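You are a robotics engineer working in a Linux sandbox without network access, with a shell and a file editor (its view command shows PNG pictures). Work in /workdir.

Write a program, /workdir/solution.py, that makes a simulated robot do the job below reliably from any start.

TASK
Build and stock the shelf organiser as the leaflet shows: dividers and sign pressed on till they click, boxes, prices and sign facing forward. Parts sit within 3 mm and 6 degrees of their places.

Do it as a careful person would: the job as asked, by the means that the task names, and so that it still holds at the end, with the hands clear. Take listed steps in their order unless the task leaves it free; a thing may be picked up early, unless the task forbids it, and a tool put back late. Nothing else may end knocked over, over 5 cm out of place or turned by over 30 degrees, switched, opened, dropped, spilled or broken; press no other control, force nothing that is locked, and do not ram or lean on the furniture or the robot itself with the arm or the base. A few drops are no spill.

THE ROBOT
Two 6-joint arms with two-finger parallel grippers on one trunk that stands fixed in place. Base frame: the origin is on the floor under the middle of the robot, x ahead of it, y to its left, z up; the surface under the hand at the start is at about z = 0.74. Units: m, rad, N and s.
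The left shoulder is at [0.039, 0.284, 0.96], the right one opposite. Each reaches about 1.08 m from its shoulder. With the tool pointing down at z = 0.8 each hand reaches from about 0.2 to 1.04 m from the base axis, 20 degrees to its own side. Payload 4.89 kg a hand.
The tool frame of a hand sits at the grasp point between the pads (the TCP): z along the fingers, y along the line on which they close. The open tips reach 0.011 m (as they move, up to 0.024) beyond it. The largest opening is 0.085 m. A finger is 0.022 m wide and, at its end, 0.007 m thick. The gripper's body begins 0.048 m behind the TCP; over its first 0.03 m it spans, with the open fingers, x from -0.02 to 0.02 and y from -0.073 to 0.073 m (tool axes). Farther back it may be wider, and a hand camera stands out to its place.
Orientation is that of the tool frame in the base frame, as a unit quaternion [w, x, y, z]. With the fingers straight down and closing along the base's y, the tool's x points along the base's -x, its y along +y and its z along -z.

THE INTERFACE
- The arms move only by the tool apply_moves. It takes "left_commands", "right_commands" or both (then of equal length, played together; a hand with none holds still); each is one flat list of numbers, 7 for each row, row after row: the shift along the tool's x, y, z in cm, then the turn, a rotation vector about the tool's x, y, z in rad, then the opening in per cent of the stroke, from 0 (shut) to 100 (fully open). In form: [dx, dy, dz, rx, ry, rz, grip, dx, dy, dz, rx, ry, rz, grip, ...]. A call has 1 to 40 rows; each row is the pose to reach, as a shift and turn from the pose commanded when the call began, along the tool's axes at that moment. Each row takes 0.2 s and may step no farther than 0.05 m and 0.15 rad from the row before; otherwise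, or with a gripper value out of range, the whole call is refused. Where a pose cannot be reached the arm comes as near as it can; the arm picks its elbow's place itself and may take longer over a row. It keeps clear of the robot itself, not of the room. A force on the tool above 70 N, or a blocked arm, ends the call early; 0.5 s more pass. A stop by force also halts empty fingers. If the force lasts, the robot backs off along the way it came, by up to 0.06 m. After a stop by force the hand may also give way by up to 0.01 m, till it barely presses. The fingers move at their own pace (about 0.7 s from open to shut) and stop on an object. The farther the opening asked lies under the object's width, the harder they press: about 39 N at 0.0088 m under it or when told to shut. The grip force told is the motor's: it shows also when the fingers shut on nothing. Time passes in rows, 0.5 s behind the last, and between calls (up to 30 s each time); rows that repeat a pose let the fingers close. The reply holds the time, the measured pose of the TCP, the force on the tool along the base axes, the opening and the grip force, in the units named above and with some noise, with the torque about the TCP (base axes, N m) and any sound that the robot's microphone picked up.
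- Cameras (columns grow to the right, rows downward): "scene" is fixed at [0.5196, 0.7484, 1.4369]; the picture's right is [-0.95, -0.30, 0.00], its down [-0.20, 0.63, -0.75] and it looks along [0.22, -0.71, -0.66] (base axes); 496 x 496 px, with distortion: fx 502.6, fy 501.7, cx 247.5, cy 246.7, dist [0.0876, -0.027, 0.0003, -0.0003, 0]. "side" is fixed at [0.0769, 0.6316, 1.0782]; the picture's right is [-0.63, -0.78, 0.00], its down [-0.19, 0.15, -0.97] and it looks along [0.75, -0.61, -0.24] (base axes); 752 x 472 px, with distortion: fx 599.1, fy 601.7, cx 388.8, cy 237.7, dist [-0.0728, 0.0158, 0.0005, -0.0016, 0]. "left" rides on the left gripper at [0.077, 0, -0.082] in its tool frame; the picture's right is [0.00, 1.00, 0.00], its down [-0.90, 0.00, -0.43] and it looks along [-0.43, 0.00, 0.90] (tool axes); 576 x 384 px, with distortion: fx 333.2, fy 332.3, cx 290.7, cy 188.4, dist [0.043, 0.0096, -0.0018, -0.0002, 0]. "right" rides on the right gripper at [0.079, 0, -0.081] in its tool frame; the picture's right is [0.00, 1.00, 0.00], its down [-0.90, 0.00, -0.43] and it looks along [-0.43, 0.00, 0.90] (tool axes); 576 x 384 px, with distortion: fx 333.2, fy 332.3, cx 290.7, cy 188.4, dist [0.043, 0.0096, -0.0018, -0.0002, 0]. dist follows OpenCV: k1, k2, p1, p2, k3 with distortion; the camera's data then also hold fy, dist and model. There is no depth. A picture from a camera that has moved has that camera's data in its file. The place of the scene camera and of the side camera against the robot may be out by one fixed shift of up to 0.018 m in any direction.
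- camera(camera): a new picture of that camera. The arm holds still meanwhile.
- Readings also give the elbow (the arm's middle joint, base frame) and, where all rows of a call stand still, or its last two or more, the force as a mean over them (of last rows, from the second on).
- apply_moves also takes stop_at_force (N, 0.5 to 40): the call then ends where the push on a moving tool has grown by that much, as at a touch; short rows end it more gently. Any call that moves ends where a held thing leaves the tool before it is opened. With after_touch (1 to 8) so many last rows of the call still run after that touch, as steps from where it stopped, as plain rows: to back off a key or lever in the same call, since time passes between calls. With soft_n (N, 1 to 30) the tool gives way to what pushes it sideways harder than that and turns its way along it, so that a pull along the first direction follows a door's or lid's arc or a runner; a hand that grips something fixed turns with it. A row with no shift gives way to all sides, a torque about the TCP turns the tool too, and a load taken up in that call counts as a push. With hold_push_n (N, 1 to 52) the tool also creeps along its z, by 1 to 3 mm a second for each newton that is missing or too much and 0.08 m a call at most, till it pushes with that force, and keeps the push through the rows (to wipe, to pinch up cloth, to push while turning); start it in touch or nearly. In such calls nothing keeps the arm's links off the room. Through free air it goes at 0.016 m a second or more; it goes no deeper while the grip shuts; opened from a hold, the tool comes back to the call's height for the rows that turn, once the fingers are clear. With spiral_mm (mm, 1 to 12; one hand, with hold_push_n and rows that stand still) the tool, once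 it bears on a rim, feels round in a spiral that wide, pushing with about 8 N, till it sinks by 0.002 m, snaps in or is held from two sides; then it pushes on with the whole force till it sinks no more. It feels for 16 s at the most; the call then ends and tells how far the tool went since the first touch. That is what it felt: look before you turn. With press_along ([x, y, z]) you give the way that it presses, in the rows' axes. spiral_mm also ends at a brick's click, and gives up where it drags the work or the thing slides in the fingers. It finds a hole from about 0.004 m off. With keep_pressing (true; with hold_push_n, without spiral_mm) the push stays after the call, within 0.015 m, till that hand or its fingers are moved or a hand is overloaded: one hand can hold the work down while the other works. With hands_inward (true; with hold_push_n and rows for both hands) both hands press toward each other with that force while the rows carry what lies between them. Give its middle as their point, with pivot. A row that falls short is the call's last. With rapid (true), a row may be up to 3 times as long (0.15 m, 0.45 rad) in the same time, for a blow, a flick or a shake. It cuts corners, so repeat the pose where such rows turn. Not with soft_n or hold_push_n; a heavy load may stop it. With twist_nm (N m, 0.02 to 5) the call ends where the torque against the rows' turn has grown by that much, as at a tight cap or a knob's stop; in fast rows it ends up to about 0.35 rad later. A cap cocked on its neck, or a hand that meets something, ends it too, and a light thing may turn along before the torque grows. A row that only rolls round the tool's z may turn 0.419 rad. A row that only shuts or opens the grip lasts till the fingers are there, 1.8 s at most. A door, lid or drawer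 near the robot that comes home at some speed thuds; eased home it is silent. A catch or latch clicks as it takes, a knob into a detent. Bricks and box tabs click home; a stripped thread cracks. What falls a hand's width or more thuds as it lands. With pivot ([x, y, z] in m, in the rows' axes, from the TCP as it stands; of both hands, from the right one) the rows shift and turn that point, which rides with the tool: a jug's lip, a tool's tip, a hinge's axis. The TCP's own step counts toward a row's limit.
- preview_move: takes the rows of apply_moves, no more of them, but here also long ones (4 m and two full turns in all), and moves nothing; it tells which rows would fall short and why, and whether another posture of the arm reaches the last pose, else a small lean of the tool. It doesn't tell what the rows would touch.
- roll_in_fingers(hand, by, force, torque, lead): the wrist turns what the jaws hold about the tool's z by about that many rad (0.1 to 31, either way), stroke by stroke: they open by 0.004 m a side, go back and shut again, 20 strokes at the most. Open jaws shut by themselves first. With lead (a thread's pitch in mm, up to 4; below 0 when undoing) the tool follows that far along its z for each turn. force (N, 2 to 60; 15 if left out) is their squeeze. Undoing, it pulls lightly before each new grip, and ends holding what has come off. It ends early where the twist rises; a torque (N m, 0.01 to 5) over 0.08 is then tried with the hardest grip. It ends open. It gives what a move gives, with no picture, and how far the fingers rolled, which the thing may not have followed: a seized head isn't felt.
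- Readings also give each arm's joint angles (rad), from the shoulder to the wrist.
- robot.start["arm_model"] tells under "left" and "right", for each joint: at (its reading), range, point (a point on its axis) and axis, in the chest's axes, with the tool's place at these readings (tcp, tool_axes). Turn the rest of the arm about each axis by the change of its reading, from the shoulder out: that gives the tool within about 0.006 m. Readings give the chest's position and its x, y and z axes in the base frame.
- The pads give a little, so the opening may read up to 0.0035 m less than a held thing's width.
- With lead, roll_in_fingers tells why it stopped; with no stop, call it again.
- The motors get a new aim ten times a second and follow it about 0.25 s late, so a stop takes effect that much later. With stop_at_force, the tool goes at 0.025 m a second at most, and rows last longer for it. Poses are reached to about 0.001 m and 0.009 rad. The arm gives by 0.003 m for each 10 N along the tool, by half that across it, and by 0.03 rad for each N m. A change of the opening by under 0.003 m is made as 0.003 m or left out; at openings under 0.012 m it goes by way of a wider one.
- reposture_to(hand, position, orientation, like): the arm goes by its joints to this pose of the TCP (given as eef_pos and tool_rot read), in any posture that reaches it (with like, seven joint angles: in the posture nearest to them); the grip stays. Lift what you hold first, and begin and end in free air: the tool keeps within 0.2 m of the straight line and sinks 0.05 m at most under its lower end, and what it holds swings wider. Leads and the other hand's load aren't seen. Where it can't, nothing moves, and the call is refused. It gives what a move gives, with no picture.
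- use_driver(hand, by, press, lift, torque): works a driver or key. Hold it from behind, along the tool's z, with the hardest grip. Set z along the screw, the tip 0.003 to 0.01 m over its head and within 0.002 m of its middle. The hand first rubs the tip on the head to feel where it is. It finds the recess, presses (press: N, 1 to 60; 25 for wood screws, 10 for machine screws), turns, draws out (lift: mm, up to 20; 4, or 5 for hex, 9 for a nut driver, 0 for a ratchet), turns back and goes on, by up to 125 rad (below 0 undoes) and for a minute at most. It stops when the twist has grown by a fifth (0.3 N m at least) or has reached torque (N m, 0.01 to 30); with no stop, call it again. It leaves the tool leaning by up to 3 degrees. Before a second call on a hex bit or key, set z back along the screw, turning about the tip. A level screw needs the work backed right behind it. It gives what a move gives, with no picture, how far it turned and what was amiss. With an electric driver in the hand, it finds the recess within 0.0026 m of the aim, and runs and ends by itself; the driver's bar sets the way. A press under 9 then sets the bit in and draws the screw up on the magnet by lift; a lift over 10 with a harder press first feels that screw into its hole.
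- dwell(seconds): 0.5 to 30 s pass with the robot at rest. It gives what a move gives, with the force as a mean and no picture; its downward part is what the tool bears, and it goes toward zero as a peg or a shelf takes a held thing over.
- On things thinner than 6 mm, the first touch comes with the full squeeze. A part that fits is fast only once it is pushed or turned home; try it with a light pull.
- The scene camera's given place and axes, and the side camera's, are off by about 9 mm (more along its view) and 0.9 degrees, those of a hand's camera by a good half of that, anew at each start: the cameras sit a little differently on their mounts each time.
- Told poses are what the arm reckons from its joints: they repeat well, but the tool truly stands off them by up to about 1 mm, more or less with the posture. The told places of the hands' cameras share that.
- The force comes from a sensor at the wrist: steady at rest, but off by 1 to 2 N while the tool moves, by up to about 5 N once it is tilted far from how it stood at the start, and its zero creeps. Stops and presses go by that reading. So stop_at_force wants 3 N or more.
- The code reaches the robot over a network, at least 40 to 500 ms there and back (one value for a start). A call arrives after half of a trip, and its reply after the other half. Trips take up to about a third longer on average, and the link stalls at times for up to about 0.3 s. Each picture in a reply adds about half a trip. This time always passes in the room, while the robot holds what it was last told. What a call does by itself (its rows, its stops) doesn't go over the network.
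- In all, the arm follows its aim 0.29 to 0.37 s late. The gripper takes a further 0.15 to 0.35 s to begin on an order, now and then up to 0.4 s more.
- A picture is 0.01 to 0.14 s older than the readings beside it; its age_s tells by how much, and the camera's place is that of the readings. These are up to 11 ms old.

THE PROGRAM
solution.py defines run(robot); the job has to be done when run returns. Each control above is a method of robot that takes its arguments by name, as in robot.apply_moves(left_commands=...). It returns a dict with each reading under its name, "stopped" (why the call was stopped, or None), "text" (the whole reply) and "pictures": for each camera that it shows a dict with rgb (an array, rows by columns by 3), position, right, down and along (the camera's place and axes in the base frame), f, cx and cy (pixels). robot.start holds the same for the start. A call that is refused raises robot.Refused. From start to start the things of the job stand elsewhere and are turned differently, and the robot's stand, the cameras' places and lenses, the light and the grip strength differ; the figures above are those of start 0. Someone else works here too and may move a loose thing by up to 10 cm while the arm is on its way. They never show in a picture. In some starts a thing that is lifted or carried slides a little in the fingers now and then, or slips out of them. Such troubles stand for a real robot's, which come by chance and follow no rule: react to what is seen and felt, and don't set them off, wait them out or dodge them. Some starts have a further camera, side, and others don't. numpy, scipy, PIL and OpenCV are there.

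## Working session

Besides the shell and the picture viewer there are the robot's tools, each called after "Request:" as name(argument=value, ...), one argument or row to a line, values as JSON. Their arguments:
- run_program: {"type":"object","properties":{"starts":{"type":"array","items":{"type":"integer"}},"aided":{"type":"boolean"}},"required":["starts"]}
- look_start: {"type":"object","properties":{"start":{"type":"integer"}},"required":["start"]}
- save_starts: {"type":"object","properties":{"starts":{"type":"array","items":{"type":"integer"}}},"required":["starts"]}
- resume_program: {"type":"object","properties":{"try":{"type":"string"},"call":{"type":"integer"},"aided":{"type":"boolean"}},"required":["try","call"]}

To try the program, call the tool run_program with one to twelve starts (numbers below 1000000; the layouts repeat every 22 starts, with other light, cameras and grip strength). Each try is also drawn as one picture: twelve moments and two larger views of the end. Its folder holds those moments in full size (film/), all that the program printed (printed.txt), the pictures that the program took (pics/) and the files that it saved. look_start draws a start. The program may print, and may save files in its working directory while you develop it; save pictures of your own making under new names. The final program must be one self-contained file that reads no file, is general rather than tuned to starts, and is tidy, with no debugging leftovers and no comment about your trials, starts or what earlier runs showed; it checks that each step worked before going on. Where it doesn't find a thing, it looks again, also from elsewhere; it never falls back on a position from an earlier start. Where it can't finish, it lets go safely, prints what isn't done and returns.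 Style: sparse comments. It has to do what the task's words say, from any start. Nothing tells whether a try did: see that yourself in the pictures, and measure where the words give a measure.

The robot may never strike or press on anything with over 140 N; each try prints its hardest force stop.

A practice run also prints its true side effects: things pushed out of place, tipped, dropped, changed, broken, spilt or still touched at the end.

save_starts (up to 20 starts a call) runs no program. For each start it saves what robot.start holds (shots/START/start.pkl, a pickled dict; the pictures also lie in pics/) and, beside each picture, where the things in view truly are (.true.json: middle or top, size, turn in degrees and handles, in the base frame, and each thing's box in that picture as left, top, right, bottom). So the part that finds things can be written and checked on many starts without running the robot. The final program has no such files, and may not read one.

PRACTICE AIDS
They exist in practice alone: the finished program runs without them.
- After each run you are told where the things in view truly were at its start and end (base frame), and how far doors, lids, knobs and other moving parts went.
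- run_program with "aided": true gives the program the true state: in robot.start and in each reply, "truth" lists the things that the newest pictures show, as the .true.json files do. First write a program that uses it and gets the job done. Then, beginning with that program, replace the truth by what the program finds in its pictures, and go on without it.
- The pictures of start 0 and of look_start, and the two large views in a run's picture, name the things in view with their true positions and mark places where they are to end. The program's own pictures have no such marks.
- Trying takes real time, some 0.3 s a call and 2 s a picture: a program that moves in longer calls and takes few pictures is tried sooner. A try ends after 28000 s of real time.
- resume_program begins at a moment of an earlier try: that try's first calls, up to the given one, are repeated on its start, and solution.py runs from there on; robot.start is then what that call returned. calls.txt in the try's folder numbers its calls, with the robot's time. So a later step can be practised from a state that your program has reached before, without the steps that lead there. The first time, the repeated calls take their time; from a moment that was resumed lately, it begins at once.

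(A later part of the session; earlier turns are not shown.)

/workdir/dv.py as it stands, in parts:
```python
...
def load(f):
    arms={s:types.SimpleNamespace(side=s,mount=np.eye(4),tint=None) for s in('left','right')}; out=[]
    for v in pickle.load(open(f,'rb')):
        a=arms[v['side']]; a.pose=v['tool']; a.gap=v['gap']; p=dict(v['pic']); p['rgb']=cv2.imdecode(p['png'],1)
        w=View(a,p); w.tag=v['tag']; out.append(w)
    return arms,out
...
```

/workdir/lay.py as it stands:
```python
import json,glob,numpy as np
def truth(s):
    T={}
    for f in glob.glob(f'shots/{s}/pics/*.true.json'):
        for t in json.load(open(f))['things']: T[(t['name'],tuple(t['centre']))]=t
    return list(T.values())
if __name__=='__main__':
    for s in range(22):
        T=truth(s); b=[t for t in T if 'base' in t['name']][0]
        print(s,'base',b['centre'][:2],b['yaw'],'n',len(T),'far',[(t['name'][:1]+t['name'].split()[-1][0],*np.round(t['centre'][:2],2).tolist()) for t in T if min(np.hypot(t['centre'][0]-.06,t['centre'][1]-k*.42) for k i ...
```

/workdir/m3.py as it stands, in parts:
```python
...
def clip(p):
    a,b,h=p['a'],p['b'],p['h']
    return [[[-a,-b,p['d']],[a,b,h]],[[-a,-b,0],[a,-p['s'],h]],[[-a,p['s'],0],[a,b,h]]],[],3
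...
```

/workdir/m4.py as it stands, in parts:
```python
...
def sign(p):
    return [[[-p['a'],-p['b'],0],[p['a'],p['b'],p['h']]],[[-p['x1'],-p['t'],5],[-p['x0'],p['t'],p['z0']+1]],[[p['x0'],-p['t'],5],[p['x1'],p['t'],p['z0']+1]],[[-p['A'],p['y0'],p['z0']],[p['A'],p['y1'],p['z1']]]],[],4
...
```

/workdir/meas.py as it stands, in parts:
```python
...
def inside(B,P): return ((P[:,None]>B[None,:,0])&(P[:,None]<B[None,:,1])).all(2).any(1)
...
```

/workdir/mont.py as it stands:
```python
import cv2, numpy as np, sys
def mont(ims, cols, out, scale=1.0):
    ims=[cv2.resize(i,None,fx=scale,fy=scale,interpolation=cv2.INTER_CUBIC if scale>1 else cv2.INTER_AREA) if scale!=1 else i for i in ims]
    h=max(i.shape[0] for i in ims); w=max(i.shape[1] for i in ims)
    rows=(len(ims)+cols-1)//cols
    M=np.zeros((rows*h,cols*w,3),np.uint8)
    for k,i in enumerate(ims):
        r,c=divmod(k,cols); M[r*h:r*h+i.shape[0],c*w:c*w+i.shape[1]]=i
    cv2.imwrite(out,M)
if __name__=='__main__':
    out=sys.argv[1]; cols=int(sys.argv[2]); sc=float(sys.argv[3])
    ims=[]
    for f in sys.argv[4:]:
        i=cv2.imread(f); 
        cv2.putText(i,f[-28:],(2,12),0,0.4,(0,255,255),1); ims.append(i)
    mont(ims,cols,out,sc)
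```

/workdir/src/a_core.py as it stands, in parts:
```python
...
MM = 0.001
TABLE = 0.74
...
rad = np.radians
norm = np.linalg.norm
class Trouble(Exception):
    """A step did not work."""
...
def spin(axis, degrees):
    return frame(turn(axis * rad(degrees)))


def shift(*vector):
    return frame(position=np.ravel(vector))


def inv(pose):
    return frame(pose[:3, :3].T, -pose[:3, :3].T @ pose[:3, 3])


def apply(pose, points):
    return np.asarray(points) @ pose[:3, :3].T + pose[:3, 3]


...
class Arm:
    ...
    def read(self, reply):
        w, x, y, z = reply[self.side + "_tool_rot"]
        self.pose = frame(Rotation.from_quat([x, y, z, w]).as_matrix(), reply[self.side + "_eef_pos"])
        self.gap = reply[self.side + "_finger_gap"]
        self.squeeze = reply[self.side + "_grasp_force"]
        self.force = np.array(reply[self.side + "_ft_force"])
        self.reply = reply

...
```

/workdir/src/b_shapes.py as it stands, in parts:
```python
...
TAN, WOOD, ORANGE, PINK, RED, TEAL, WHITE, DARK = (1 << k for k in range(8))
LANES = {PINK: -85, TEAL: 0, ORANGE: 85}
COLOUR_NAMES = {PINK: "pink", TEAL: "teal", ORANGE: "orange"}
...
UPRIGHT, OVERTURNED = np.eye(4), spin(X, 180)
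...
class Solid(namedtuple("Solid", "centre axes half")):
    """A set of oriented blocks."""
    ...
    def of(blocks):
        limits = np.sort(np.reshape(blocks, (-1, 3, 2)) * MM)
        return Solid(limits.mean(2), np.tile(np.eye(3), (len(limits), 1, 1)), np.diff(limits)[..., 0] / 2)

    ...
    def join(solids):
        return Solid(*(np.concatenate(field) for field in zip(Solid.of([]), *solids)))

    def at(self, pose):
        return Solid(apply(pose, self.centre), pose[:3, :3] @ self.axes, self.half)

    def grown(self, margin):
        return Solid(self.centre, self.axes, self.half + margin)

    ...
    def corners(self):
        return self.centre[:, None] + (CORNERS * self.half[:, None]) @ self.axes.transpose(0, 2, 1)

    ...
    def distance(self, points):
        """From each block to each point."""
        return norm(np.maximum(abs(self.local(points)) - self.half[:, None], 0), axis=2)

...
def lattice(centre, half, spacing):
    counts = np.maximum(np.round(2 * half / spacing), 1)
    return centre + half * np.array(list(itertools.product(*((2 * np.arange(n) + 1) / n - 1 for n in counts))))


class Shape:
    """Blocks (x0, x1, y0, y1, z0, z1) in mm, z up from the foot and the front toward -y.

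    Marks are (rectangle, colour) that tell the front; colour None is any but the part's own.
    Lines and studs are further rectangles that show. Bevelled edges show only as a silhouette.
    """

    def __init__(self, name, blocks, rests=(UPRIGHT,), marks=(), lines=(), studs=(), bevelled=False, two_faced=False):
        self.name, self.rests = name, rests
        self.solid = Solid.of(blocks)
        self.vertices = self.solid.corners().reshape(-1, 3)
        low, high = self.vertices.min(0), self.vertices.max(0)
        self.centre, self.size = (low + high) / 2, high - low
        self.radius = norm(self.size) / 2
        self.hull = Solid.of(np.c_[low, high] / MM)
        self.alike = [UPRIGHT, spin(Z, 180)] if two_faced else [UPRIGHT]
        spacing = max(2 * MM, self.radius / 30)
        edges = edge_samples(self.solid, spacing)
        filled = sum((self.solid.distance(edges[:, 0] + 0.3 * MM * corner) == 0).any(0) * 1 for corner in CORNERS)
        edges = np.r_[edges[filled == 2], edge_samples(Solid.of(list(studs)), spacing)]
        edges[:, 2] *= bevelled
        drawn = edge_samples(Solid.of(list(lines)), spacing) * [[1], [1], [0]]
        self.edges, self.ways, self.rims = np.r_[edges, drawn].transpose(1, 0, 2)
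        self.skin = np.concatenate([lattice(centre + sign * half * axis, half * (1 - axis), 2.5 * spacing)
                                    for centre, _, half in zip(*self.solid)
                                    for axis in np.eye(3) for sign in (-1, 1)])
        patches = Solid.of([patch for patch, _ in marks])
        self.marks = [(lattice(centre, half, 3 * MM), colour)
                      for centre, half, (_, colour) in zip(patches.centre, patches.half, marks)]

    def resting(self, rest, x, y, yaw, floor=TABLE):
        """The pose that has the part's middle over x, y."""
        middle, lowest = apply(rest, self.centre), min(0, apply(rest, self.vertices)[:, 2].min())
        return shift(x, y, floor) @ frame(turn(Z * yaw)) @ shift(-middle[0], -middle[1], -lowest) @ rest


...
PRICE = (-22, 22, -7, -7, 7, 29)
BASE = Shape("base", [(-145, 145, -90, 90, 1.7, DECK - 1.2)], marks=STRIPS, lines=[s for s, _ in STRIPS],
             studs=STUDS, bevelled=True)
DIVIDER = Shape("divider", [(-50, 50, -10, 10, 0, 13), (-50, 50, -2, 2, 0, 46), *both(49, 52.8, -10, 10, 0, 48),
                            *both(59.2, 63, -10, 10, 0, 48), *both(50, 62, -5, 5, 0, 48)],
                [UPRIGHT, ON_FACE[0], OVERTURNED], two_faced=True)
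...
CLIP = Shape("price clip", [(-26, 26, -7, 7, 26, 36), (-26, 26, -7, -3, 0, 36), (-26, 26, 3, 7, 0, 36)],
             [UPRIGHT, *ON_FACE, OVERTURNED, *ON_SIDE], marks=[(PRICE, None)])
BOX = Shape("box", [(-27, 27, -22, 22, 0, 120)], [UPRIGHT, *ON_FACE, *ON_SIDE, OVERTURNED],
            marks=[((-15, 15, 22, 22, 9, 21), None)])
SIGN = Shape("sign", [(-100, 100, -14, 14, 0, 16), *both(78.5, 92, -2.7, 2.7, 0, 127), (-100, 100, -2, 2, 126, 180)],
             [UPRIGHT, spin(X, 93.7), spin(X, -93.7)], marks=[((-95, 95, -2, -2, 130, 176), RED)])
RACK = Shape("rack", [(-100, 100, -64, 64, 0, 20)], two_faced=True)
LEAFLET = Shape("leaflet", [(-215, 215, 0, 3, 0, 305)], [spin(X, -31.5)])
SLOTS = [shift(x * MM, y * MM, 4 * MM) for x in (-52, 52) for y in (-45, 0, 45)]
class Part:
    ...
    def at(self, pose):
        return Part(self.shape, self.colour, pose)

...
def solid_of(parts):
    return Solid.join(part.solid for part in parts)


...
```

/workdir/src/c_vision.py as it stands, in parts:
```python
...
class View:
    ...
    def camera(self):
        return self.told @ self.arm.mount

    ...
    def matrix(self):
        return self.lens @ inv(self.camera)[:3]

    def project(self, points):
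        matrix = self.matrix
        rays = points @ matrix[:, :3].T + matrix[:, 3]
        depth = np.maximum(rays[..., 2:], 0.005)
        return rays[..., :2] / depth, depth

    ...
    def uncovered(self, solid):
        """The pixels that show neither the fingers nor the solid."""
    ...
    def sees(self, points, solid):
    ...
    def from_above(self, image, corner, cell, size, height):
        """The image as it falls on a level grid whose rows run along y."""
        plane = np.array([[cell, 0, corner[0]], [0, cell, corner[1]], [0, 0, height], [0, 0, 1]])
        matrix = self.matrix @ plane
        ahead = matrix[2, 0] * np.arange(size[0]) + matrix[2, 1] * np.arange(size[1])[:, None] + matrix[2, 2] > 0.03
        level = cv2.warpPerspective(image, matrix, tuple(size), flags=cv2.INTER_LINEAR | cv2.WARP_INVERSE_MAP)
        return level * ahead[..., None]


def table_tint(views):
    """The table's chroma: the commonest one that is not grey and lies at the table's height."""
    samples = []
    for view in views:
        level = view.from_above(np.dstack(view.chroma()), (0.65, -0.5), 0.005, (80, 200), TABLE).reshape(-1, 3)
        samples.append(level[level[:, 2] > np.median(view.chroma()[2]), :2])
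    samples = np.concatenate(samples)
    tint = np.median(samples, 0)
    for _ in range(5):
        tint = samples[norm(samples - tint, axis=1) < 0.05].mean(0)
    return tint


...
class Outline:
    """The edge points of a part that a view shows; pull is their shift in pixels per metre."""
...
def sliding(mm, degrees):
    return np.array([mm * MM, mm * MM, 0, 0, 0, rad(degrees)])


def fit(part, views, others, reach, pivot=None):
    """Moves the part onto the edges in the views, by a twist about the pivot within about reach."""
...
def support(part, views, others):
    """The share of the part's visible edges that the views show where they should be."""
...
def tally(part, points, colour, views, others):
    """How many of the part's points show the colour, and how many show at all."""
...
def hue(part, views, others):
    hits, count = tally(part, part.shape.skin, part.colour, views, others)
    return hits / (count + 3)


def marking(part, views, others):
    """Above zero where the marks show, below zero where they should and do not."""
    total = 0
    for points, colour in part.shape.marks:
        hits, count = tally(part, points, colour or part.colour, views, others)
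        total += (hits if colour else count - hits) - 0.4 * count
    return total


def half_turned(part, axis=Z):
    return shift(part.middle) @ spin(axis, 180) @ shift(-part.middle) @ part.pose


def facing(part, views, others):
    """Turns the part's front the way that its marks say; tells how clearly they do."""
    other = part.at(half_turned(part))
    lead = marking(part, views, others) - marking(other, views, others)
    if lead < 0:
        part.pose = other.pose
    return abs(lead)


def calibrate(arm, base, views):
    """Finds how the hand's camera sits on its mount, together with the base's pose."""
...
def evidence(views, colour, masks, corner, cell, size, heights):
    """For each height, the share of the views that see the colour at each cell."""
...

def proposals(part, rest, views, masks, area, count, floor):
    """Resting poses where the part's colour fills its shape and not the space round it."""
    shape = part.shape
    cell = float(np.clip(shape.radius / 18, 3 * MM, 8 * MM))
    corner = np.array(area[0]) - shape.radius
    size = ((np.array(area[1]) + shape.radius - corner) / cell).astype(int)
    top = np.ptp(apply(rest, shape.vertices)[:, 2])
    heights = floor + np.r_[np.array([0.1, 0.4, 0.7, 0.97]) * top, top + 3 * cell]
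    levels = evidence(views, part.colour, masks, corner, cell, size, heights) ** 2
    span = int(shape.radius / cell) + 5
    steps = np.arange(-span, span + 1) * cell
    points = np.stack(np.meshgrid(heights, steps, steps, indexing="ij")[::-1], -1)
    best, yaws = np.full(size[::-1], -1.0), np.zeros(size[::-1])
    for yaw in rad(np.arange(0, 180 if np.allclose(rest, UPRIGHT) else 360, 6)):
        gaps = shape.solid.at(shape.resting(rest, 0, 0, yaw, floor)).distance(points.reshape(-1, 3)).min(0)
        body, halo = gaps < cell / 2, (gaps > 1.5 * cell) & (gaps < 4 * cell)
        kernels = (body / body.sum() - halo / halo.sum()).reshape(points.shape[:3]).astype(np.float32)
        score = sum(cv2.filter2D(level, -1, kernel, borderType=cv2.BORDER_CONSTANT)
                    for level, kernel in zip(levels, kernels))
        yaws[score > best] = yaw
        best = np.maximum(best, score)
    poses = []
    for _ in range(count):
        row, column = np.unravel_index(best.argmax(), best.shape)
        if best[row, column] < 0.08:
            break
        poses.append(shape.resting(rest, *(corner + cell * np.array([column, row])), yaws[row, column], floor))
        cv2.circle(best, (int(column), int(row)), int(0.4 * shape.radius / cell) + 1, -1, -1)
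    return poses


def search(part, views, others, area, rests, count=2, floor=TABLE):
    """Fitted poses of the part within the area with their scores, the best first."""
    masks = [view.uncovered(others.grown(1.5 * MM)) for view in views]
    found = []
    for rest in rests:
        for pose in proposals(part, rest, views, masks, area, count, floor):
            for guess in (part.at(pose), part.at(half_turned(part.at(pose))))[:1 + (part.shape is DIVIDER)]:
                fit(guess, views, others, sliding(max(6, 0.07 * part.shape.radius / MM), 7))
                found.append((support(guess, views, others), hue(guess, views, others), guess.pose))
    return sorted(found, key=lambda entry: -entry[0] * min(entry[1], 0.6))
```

View /workdir/tmp/a.png

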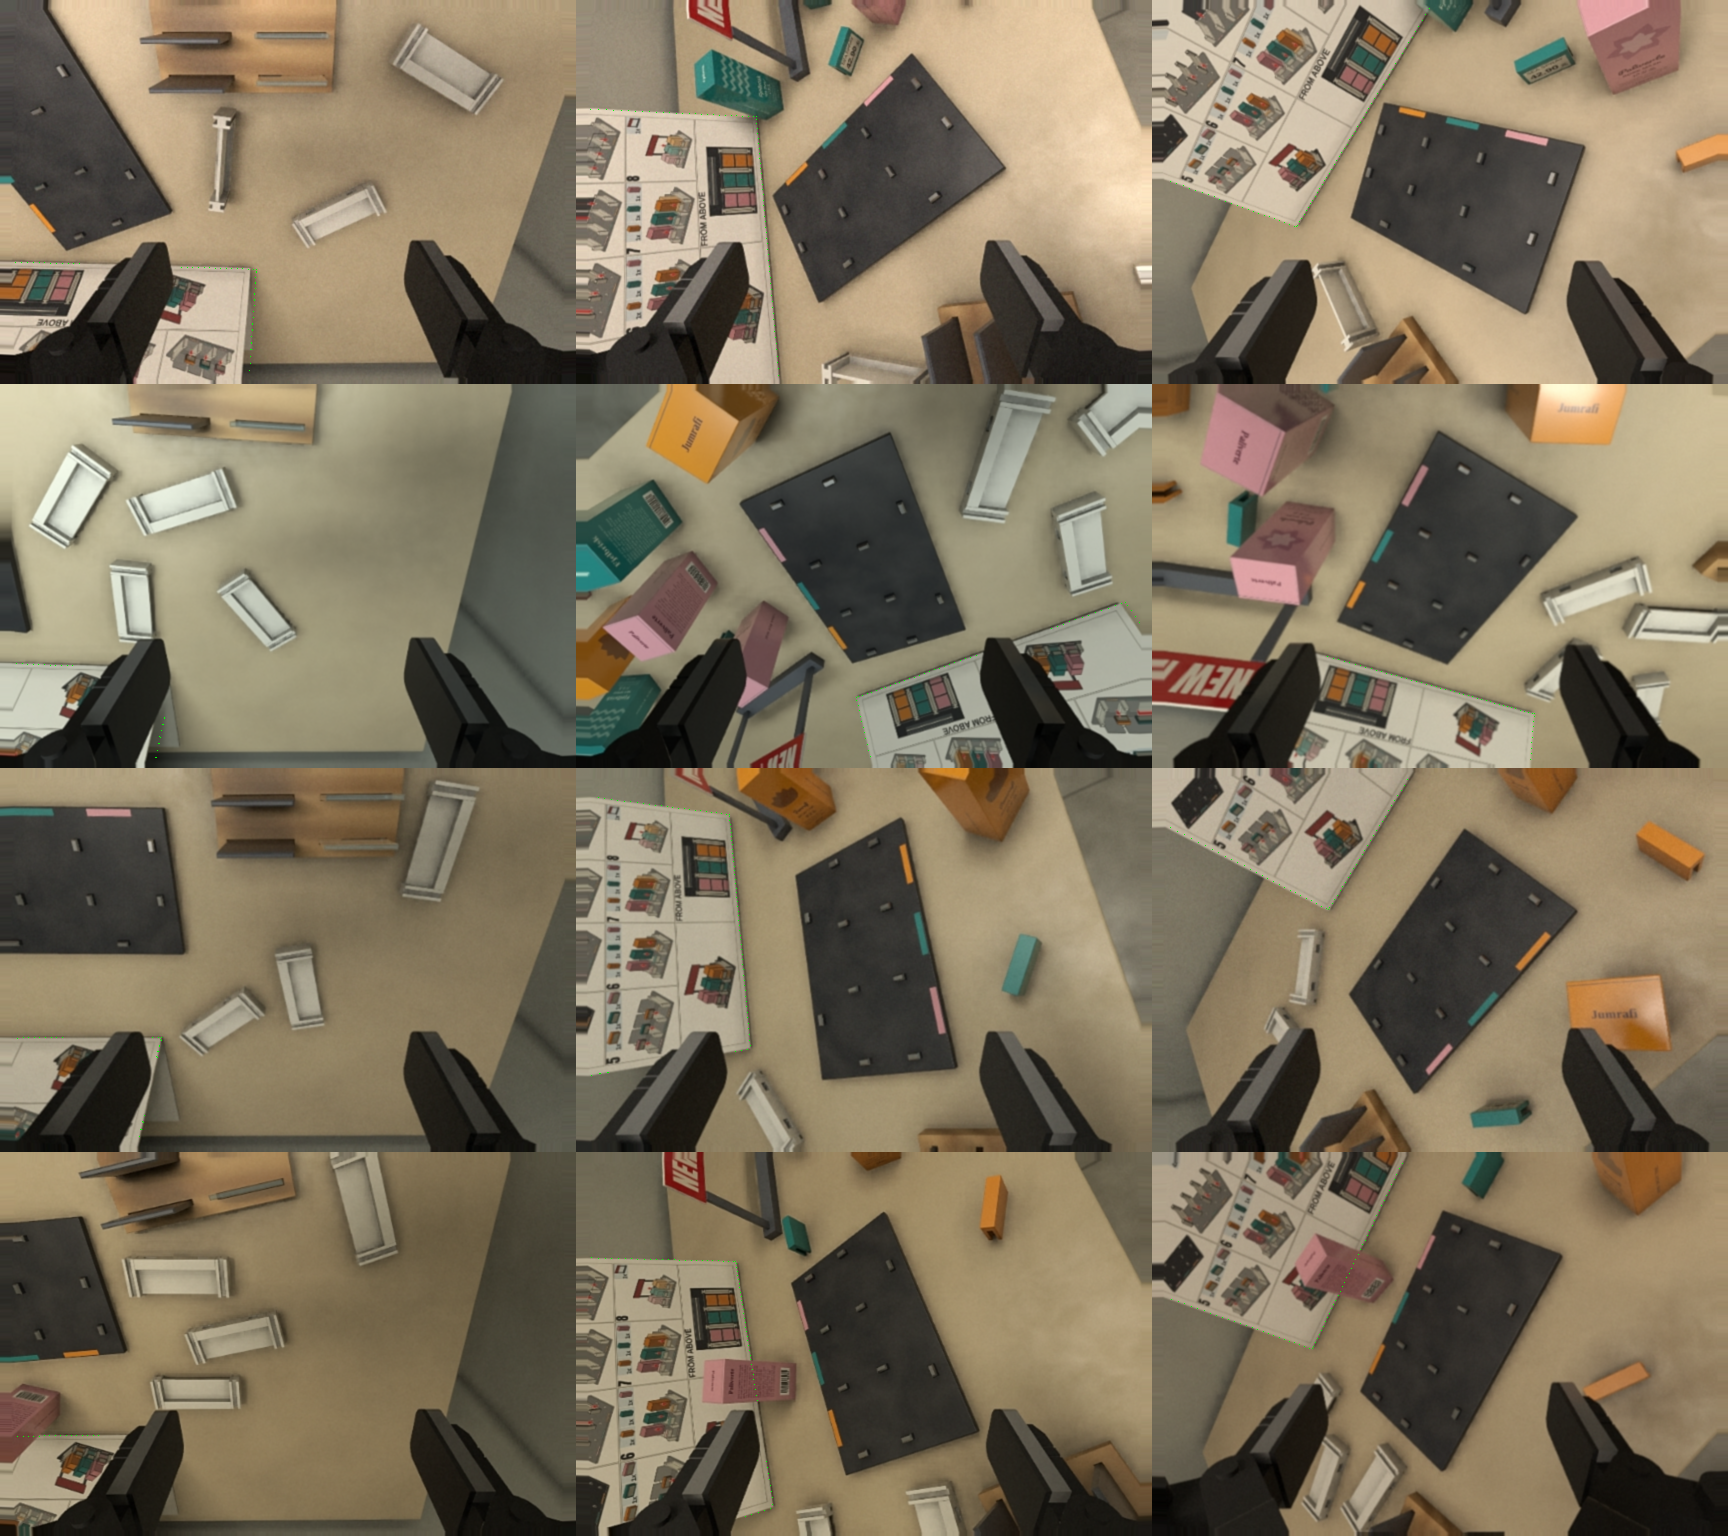

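```bash
cd /workdir; python3 - <<'E'
s=open('src/b_shapes.py').read()
s=s.replace('[(-215, 215, 0, 3, 0, 305)], [spin(X, -31.5)]','[(-215, 215, 0, 3, 3, 305)], [spin(X, -30.5)]')
s=s.replace("marks=[(PRICE, None)]","marks=[(PRICE, PALE)]").replace("9, 21), None)]","9, 21), PALE)]")
s=s.replace("LANES = {","PALE = TAN | WHITE | DARK\nLANES = {")
s=s.replace("Marks are (rectangle, colour) that tell the front; colour None is any but the part's own.","Marks are (rectangle, colour) that tell the front from the back.")
s=s.replace("""[(lattice(centre, half, 3 * MM), colour)
""","""[(lattice(centre, half, 3 * MM), np.sign(centre - self.centre) * (half == 0), colour)
""")
s=s.replace("min(0, apply(rest, self.vertices)[:, 2].min())","min(0, apply(rest, self.vertices)[:, 2].min())")
open('src/b_shapes.py','w').write(s)
s=open('src/c_vision.py').read()
a=s.index('def marking'); b=s.index('def half_turned')
s=s[:a]+'''def marking(part, views, others):
    """Above zero where the marks show, below zero where they should and do not."""
    total = 0
    for points, normal, colour in part.shape.marks:
        sights = [apply(inv(part.pose), view.camera[:3, 3]) - points.mean(0) for view in views]
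        square = [view for view, sight in zip(views, sights) if sight @ normal > 0.25 * norm(sight)]
        hits, count = tally(part, points, colour, square, others)
        total += hits - 0.4 * count
    return total


'''+s[b:]
s=s.replace('''def half_turned(part, axis=Z):
    return shift(part.middle) @ spin(axis, 180) @ shift(-part.middle) @ part.pose
''','''def turned(part, degrees, axis=Z):
    return part.at(shift(part.middle) @ spin(axis, degrees) @ shift(-part.middle) @ part.pose)
''').replace("other = part.at(half_turned(part))","other = turned(part, 180)")
s=s.replace('''def table_tint(views):''','''    def over(self, table):
        """The pixels whose rays end on the table."""
        v, u = np.indices(self.inside.shape)
        rays = np.dstack([u, v, np.ones_like(u)]) @ np.linalg.inv(self.matrix[:, :3]).T
        eye = self.camera[:3, 3]
        ends = eye + rays * ((TABLE - eye[2]) / np.minimum(rays[..., 2:], -1e-6))
        return table.distance(ends.reshape(-1, 3)).reshape(u.shape) < 0.01


def table_tint(views):''').replace("ahead[..., None]\n\n\n    def over","ahead[..., None]\n\n    def over")
s=s.replace("def proposals(part, rest, views, masks, area, count, floor):","def proposals(part, rest, views, masks, area, count):")
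s=s.replace("heights = floor + np.r_","heights = TABLE + np.r_").replace("0, 0, yaw, floor)","0, 0, yaw)").replace("yaws[row, column], floor)","yaws[row, column])")
s=s.replace("""    for yaw in rad(np.arange(0, 180 if np.allclose(rest, UPRIGHT) else 360, 6)):
""","""    headings = (-126, -50) if shape is LEAFLET else (0, 360 if shape is SIGN and rest is not UPRIGHT else 180)
    for yaw in rad(np.arange(*headings, 6)):
""")
a=s.index('def search')
s=s[:a]+'''def best_views(part, views, others, count=6):
    def merit(view):
        return len(Outline(part, view, others)) / norm(view.camera[:3, 3] - part.middle)
    return sorted(views, key=merit)[-count:]


def search(part, views, others, table, area, rests, count=2):
    """Parts like this one fitted within the area, with their scores, the best first."""
    masks = [view.uncovered(others.grown(1.5 * MM)) for view in views]
    if part.colour & (WHITE | DARK):
        masks = [mask * view.over(table) for mask, view in zip(masks, views)]
    reach = sliding(max(6, 1.2 * part.shape.radius ** 2.5 / MM), 7)
    turns = {BOX: (0, 90, 15, -15, 30, -30, 45, -45, 60, -60, 75, -75), DIVIDER: (0, 180)}.get(part.shape, (0,))
    found = []
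    for rest in rests:
        for pose in proposals(part, rest, views, masks, area, count):
            near, tried = best_views(part.at(pose), views, others), []
            for degrees in turns:
                guess = turned(part.at(pose), degrees)
                fit(guess, near, others, reach)
                tried.append((support(guess, near, others) * min(1, hue(guess, near, others) / 0.4), guess))
                if tried[-1][0] > 0.8 and part.shape is BOX:
                    break
            found.append(max(tried, key=lambda entry: entry[0]))
    return sorted(found, key=lambda entry: -entry[0])


def find_table(views):
    corner, cell = np.array([0.3, -1.2]), 0.006
    masks = [view.uncovered(Solid.of([])) for view in views]
    level = evidence(views, TAN, masks, corner, cell, (250, 400), [TABLE])[0]
    tan = cv2.morphologyEx((level > 0.4).astype(np.uint8), cv2.MORPH_OPEN, np.ones((3, 3)))
    patches = [patch for patch in cv2.findContours(tan, cv2.RETR_EXTERNAL, cv2.CHAIN_APPROX_SIMPLE)[0]
               if cv2.contourArea(patch) * cell ** 2 > 0.01]
    if not patches:
        raise Trouble("the table is not in sight")
    centre, size, angle = cv2.minAreaRect(np.concatenate(patches))
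    return Solid(np.r_[corner + cell * np.array(centre), TABLE - 0.02][None], spin(Z, angle)[None, :3, :3],
                 np.r_[cell * np.array(size) / 2, 0.02][None])
'''
open('src/c_vision.py','w').write(s)
E
cat > t3.py <<'E'
from dv import *
ims=[]
for s in eval(sys.argv[1]):
    arms,V=load(f'runs/009_start{s}/views.pkl'); cal,bp=pickle.load(open(f'tmp/cal{s}.pkl','rb')); t0=time.time()
    for k,a in arms.items():
        a.mount,a.tint=cal[k]; base=Part(BASE,DARK,bp); calibrate(a,base,[v for v in V if v.arm is a])
    table=find_table(V); c=table.corners()[0,:,:2]; area=(c.min(0),c.max(0))
    parts=[base]; T=truth(s); out=[]
    for shape,colour,n,rests in [(LEAFLET,WHITE,1,1),(SIGN,DARK|RED,1,1),(BOX,PINK,2,1),(BOX,TEAL,2,1),(BOX,ORANGE,2,1),(RACK,WOOD,1,1),(DIVIDER,WHITE,4,2),(CLIP,PINK,1,1),(CLIP,TEAL,1,1),(CLIP,ORANGE,1,1)]:
        p=Part(shape,colour); r=search(p,V,solid_of(parts),table,area,shape.rests[:rests],n+(shape is not BOX))
        got=[]
        for su,q in r:
            dup=any(norm(q.middle-g.middle)<.035 for g in got)
            if len(got)<n and not dup: got.append(q); out.append(f'{shape.name[:3]} {su:.2f}')
            elif su>.45: out.append(f'({su:.2f})')
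        parts+=got
    print(s,round(time.time()-t0,1),' '.join(out)); out=[]
    for p in parts[1:]:
        o=solid_of([q for q in parts if q is not p]); fit(p,best_views(p,V,o),o,sliding(3,3))
        if p.shape.marks:
            f=facing(p,V,o)
            if p.shape is SIGN: out.append(f'sign {f:.0f} {yaw(p.pose):.0f}'); continue
            t=min([t for t in T if p.shape.name in t['name']],key=lambda t:norm(p.middle-t['centre']))
            out.append(f"{norm((p.middle-t['centre'])[:2])*1000:.0f},{(yaw(p.pose)-t['yaw']+180)%360-180:.0f},f{f:.0f}")
    print('   ',' '.join(out), 'leaf',parts[1].pose[:2,3].round(3),round(yaw(parts[1].pose)),np.round(area,2).ravel())
    pickle.dump(({k:(a.mount,a.tint) for k,a in arms.items()},[(p.shape.name,p.colour,p.pose) for p in parts],tuple(table)),open(f'tmp/parts{s}.pkl','wb'))
E
(python3 t3.py 'range(6)' > tmp/o1 2>&1 &  python3 t3.py 'range(6,11)' > tmp/o2 2>&1; wait); cat tmp/o1 tmp/o2
```

```text
0 33.8 lea 0.62 (0.47) sig 0.89 box 0.88 box 0.86 box 0.83 box 0.82 box 0.95 box 0.93 rac 0.74 div 0.89 div 0.88 div 0.85 div 0.84 pri 0.87 (0.49) pri 0.90 pri 0.95
    sign 243 -95 1,-0,f53 0,-180,f91 0,1,f25 1,-1,f18 0,-1,f0 1,-0,f63 0,-1,f77 1,-0,f401 1,0,f73 leaf [1.306 0.024] -92 [ 0.59 -0.7   1.32  0.6 ]
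1 33.4 lea 0.66 sig 0.82 box 0.86 box 0.84 box 0.93 box 0.89 box 0.86 box 0.86 rac 0.71 div 0.84 div 0.82 div 0.82 div 0.81 pri 0.86 (0.58) pri 0.85 (0.66) pri 0.76 (0.56)
    sign 427 -89 0,-180,f99 1,0,f45 1,-0,f24 1,0,f20 1,0,f40 1,-0,f102 1,0,f62 1,0,f252 1,1,f0 leaf [1.068 0.149] -89 [ 0.6  -0.6   1.32  0.7 ]
2 36.8 lea 0.78 (0.59) sig 0.82 (0.47) box 0.85 box 0.81 box 0.87 box 0.82 box 0.92 box 0.38 rac 0.70 div 0.88 div 0.85 div 0.83 div 0.78 pri 0.82 pri 0.64 pri 0.88 (0.72)
    sign 171 -66 0,-1,f2 1,-179,f4 1,-179,f7 0,1,f27 0,-0,f87 40,-112,f0 1,-0,f173 1,-0,f79 1,-0,f185 leaf [ 1.084 -0.057] -90 [ 0.6  -0.6   1.32  0.71]
3 36.4 lea 0.84 (0.60) sig 0.87 box 0.84 box 0.78 box 0.95 box 0.86 box 0.95 box 0.90 rac 0.77 div 0.86 div 0.85 div 0.83 div 0.83 pri 0.84 (0.63) pri 0.89 (0.52) pri 0.94 (0.63)
    sign 697 -94 1,180,f42 1,1,f2 0,1,f34 1,-0,f34 1,-0,f3 1,-180,f5 0,-0,f122 0,0,f34 1,-0,f52 leaf [1.104 0.064] -89 [ 0.6  -0.55  1.33  0.75]
4 36.2 lea 0.81 (0.56) sig 0.90 box 0.82 box 0.76 box 0.93 box 0.84 box 0.93 box 0.86 rac 0.63 div 0.88 div 0.84 div 0.84 div 0.59 pri 0.86 (0.56) pri 0.93 (0.61) pri 0.86 (0.55)
    sign 374 -101 0,-180,f12 1,-1,f41 1,0,f19 1,0,f0 1,-0,f86 1,-0,f19 1,0,f99 1,-0,f107 0,0,f60 leaf [1.102 0.03 ] -90 [ 0.6  -0.6   1.32  0.7 ]
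5 25.8 lea 0.60 sig 0.81 box 0.78 box 0.78 box 0.84 box 0.83 box 0.91 box 0.88 rac 0.65 div 0.87 div 0.84 div 0.77 div 0.75 pri 0.85 (0.62) pri 0.86 (0.61) pri 0.86 (0.85)
    sign 348 -89 1,0,f18 1,-1,f15 1,0,f17 1,-0,f180 0,-0,f8 1,0,f96 1,-0,f169 0,-0,f185 0,-0,f58 leaf [1.065 0.026] -89 [ 0.6  -0.6   1.32  0.7 ]
6 35.4 lea 0.82 sig 0.86 box 0.91 box 0.79 box 0.96 box 0.93 box 0.97 box 0.94 rac 0.77 div 0.90 div 0.87 div 0.86 div 0.81 (0.50) pri 0.90 (0.52) pri 0.91 pri 0.95 (0.59)
    sign 307 -89 1,0,f92 1,-0,f9 1,179,f13 1,-0,f129 0,0,f42 1,-0,f20 1,-0,f135 1,1,f484 1,-0,f122 leaf [1.079 0.08 ] -92 [ 0.6  -0.6   1.32  0.7 ]
7 34.6 lea 0.28 sig 0.21 box 0.88 box 0.84 box 0.92 box 0.88 box 0.95 rac 0.78 div 0.89 div 0.86 div 0.86 div 0.71 (0.46) pri 0.91 (0.48) pri 0.93 pri 0.94 (0.55)
    sign 281 -0 1,-0,f59 1,-180,f8 1,0,f36 1,1,f114 1,0,f85 1,0,f177 0,-1,f87 0,-0,f34 leaf [ 1.292 -0.008] -92 [ 0.59 -0.61  1.32  0.7 ]
8 37.3 lea 0.73 sig 0.25 box 0.87 box 0.75 box 0.93 box 0.85 box 0.93 box 0.81 rac 0.68 div 0.86 div 0.85 div 0.85 div 0.81 pri 0.88 (0.53) pri 0.89 (0.62) pri 0.93 (0.58)
    sign 70 -180 1,180,f8 0,-1,f22 0,-0,f19 1,0,f12 1,0,f8 0,-1,f44 1,-0,f95 0,0,f195 1,-0,f25 leaf [ 1.066 -0.14 ] -91 [ 0.59 -0.71  1.32  0.6 ]
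9 37.7 lea 0.90 sig 0.86 box 0.88 box 0.80 box 0.89 box 0.83 box 0.92 rac 0.73 div 0.87 div 0.86 div 0.83 div 0.65 pri 0.89 (0.59) pri 0.91 pri 0.91 (0.57)
    sign 423 -79 2,-0,f119 1,-0,f12 2,-1,f34 1,-1,f13 1,0,f17 1,0,f59 2,0,f120 2,0,f81 leaf [ 1.104 -0.059] -92 [ 0.6  -0.7   1.32  0.6 ]
10 33.3 lea 0.74 sig 0.91 box 0.93 box 0.90 box 0.95 box 0.94 box 0.96 box 0.90 rac 0.75 div 0.91 div 0.90 div 0.89 div 0.67 (0.48) pri 0.93 (0.54) pri 0.91 (0.53) pri 0.91 (0.87)
    sign 363 -75 1,0,f0 0,0,f24 1,0,f27 0,0,f169 0,-0,f20 1,-0,f16 1,0,f77 0,-1,f316 1,0,f136 leaf [1.107 0.033] -88 [ 0.59 -0.6   1.32  0.7 ]
```

```bash
cd /workdir; cat >> dv.py <<'E'
SH={s.name:s for s in(BASE,DIVIDER,BACK_STOP,FRONT_STOP,CLIP,BOX,SIGN,RACK,LEAFLET)}
def scene(s):
    arms,V=load(f'runs/009_start{s}/views.pkl'); cal,P,tb=pickle.load(open(f'tmp/parts{s}.pkl','rb'))
    for k,a in arms.items(): a.mount,a.tint=cal[k]
    return arms,V,[Part(SH[n],c,p) for n,c,p in P],Solid(*tb)
E
cat > t4.py <<'E'
from dv import *
ims=[]
for s in (0,1,3,6):
    arms,V,parts,table=scene(s); T=truth(s)
    for p in parts:
        if p.shape is not BOX: continue
        t=min([t for t in T if p.shape.name in t['name']],key=lambda t:norm(p.middle-t['centre']))
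        if abs((yaw(p.pose)-t['yaw']+180)%360-180)>90: p.pose=turned(p,180).pose
        o=solid_of(parts)
        for sg in(-1,1):
            zz,xx=np.meshgrid(np.linspace(.125,-.005,195),np.linspace(-.03,.03,90)*-sg,indexing='ij'); P=apply(p.pose,np.dstack([xx,xx*0+sg*.022,zz]))
            def m(v):
                e=apply(inv(p.pose),v.camera[:3,3])-[0,sg*.022,.015]; return v.sees(P[165:185:4,20:70:5].reshape(-1,3),o).mean()*sg*e[1]/norm(e)**3
            v=max(V,key=m)
            im=cv2.remap(v.image,v.project(P)[0].astype(np.float32),None,cv2.INTER_CUBIC)
            ims.append(np.uint8((im*1.4).clip(0,255))[...,::-1]*np.uint8(m(v)>.5))
mont(ims,12,'tmp/a.png',1.5)
E
python3 t4.py
```

```text
(no output)
```

View /workdir/tmp/a.png

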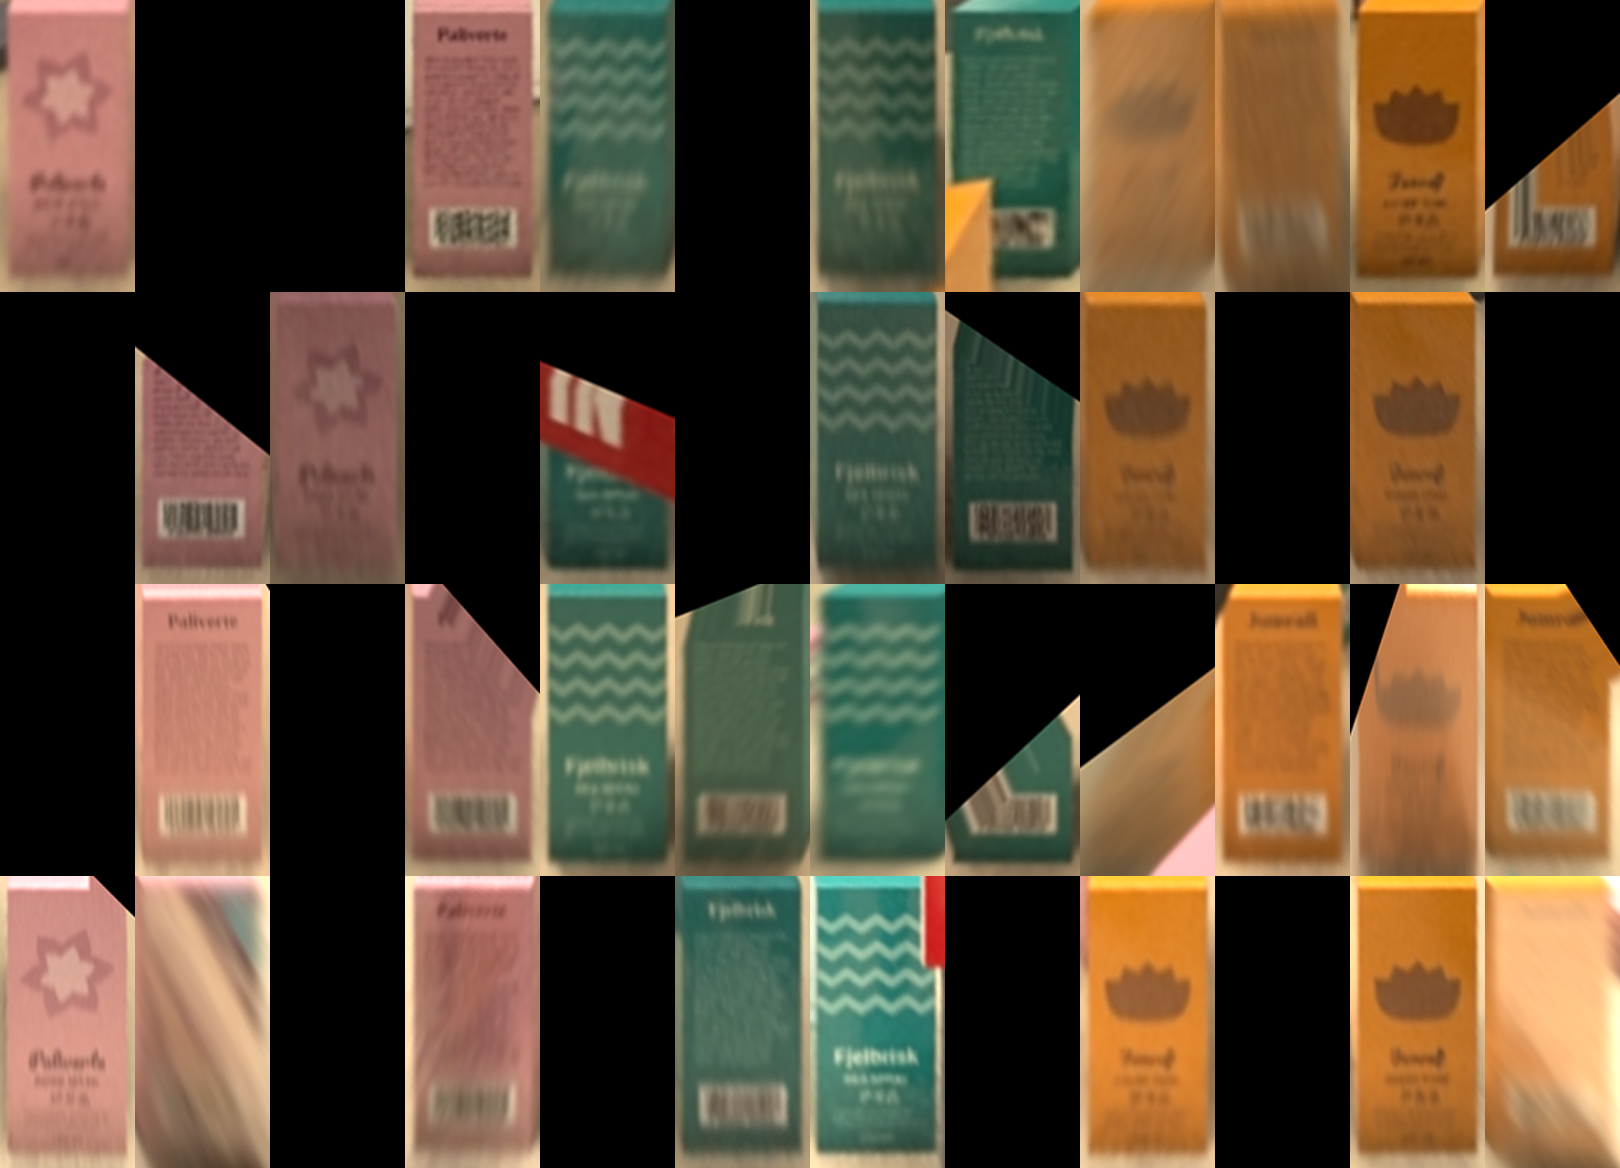

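```bash
cd /workdir; python3 - <<'E'
s=open('src/b_shapes.py').read()
s=s.replace("marks=[(PRICE, PALE)]","marks=[(PRICE, None)]").replace("((-15, 15, 22, 22, 9, 21), PALE)]","((-16, 16, 22, 22, 11, 25), None)]").replace("PALE = TAN | WHITE | DARK\n","")
s=s.replace("that tell the front from the back.","that tell the front; colour None is any but the part's own.")
open('src/b_shapes.py','w').write(s)
s=open('src/c_vision.py').read()
s=s.replace("""        hits, count = tally(part, points, colour, square, others)
        total += hits - 0.4 * count
""","""        hits, count = tally(part, points, colour or part.colour | WOOD * (part.colour == ORANGE), square, others)
        total += (hits if colour else count - hits) - 0.4 * count
""")
open('src/c_vision.py','w').write(s)
E
cat > t4.py <<'E'
from dv import *
ims=[]
for s in (0,7,8):
    arms,V,parts,table=scene(s); c=table.corners()[0,:,:2]; area=(c.min(0),c.max(0))
    o=solid_of(parts[:1]); masks=[v.uncovered(o)*v.over(table) for v in V]
    for sh,col in((LEAFLET,WHITE),(SIGN,DARK|RED)):
        print(s,sh.name,[(*p[:2,3].round(2).tolist(),round(yaw(p))) for p in proposals(Part(sh,col),sh.rests[0],V,masks,area,4)])
        L=evidence(V,col,masks,area[0],.005,(150,270),TABLE+np.array([.1,.4,.7,.97])*sh.size[2]*(.86 if sh is LEAFLET else 1))
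        ims+=[cv2.cvtColor(np.uint8(l*255),cv2.COLOR_GRAY2BGR) for l in L]
mont(ims,8,'tmp/a.png',1.2)
E
python3 t4.py
```

```text
0 leaflet [(1.25, -0.14, -90), (1.25, -0.02, -90), (1.07, -0.05, -90), (1.24, -0.25, -90)]
0 sign [(0.98, -0.37, 84), (0.99, -0.31, 90), (0.58, 0.22, 90), (0.58, 0.15, 90)]
7 leaflet [(1.24, 0.02, -90), (1.24, -0.09, -90), (1.24, 0.14, -90), (0.92, 0.06, -90)]
7 sign [(0.88, -0.6, 0), (0.81, -0.6, 0), (0.95, -0.6, 0), (0.99, -0.21, 126)]
8 leaflet [(1.04, -0.11, -96), (1.18, -0.14, -90), (1.04, -0.0, -90), (0.89, -0.13, -90)]
8 sign [(0.68, 0.6, 0), (0.77, 0.6, 0), (0.84, 0.6, 0), (0.95, -0.33, 90)]
```

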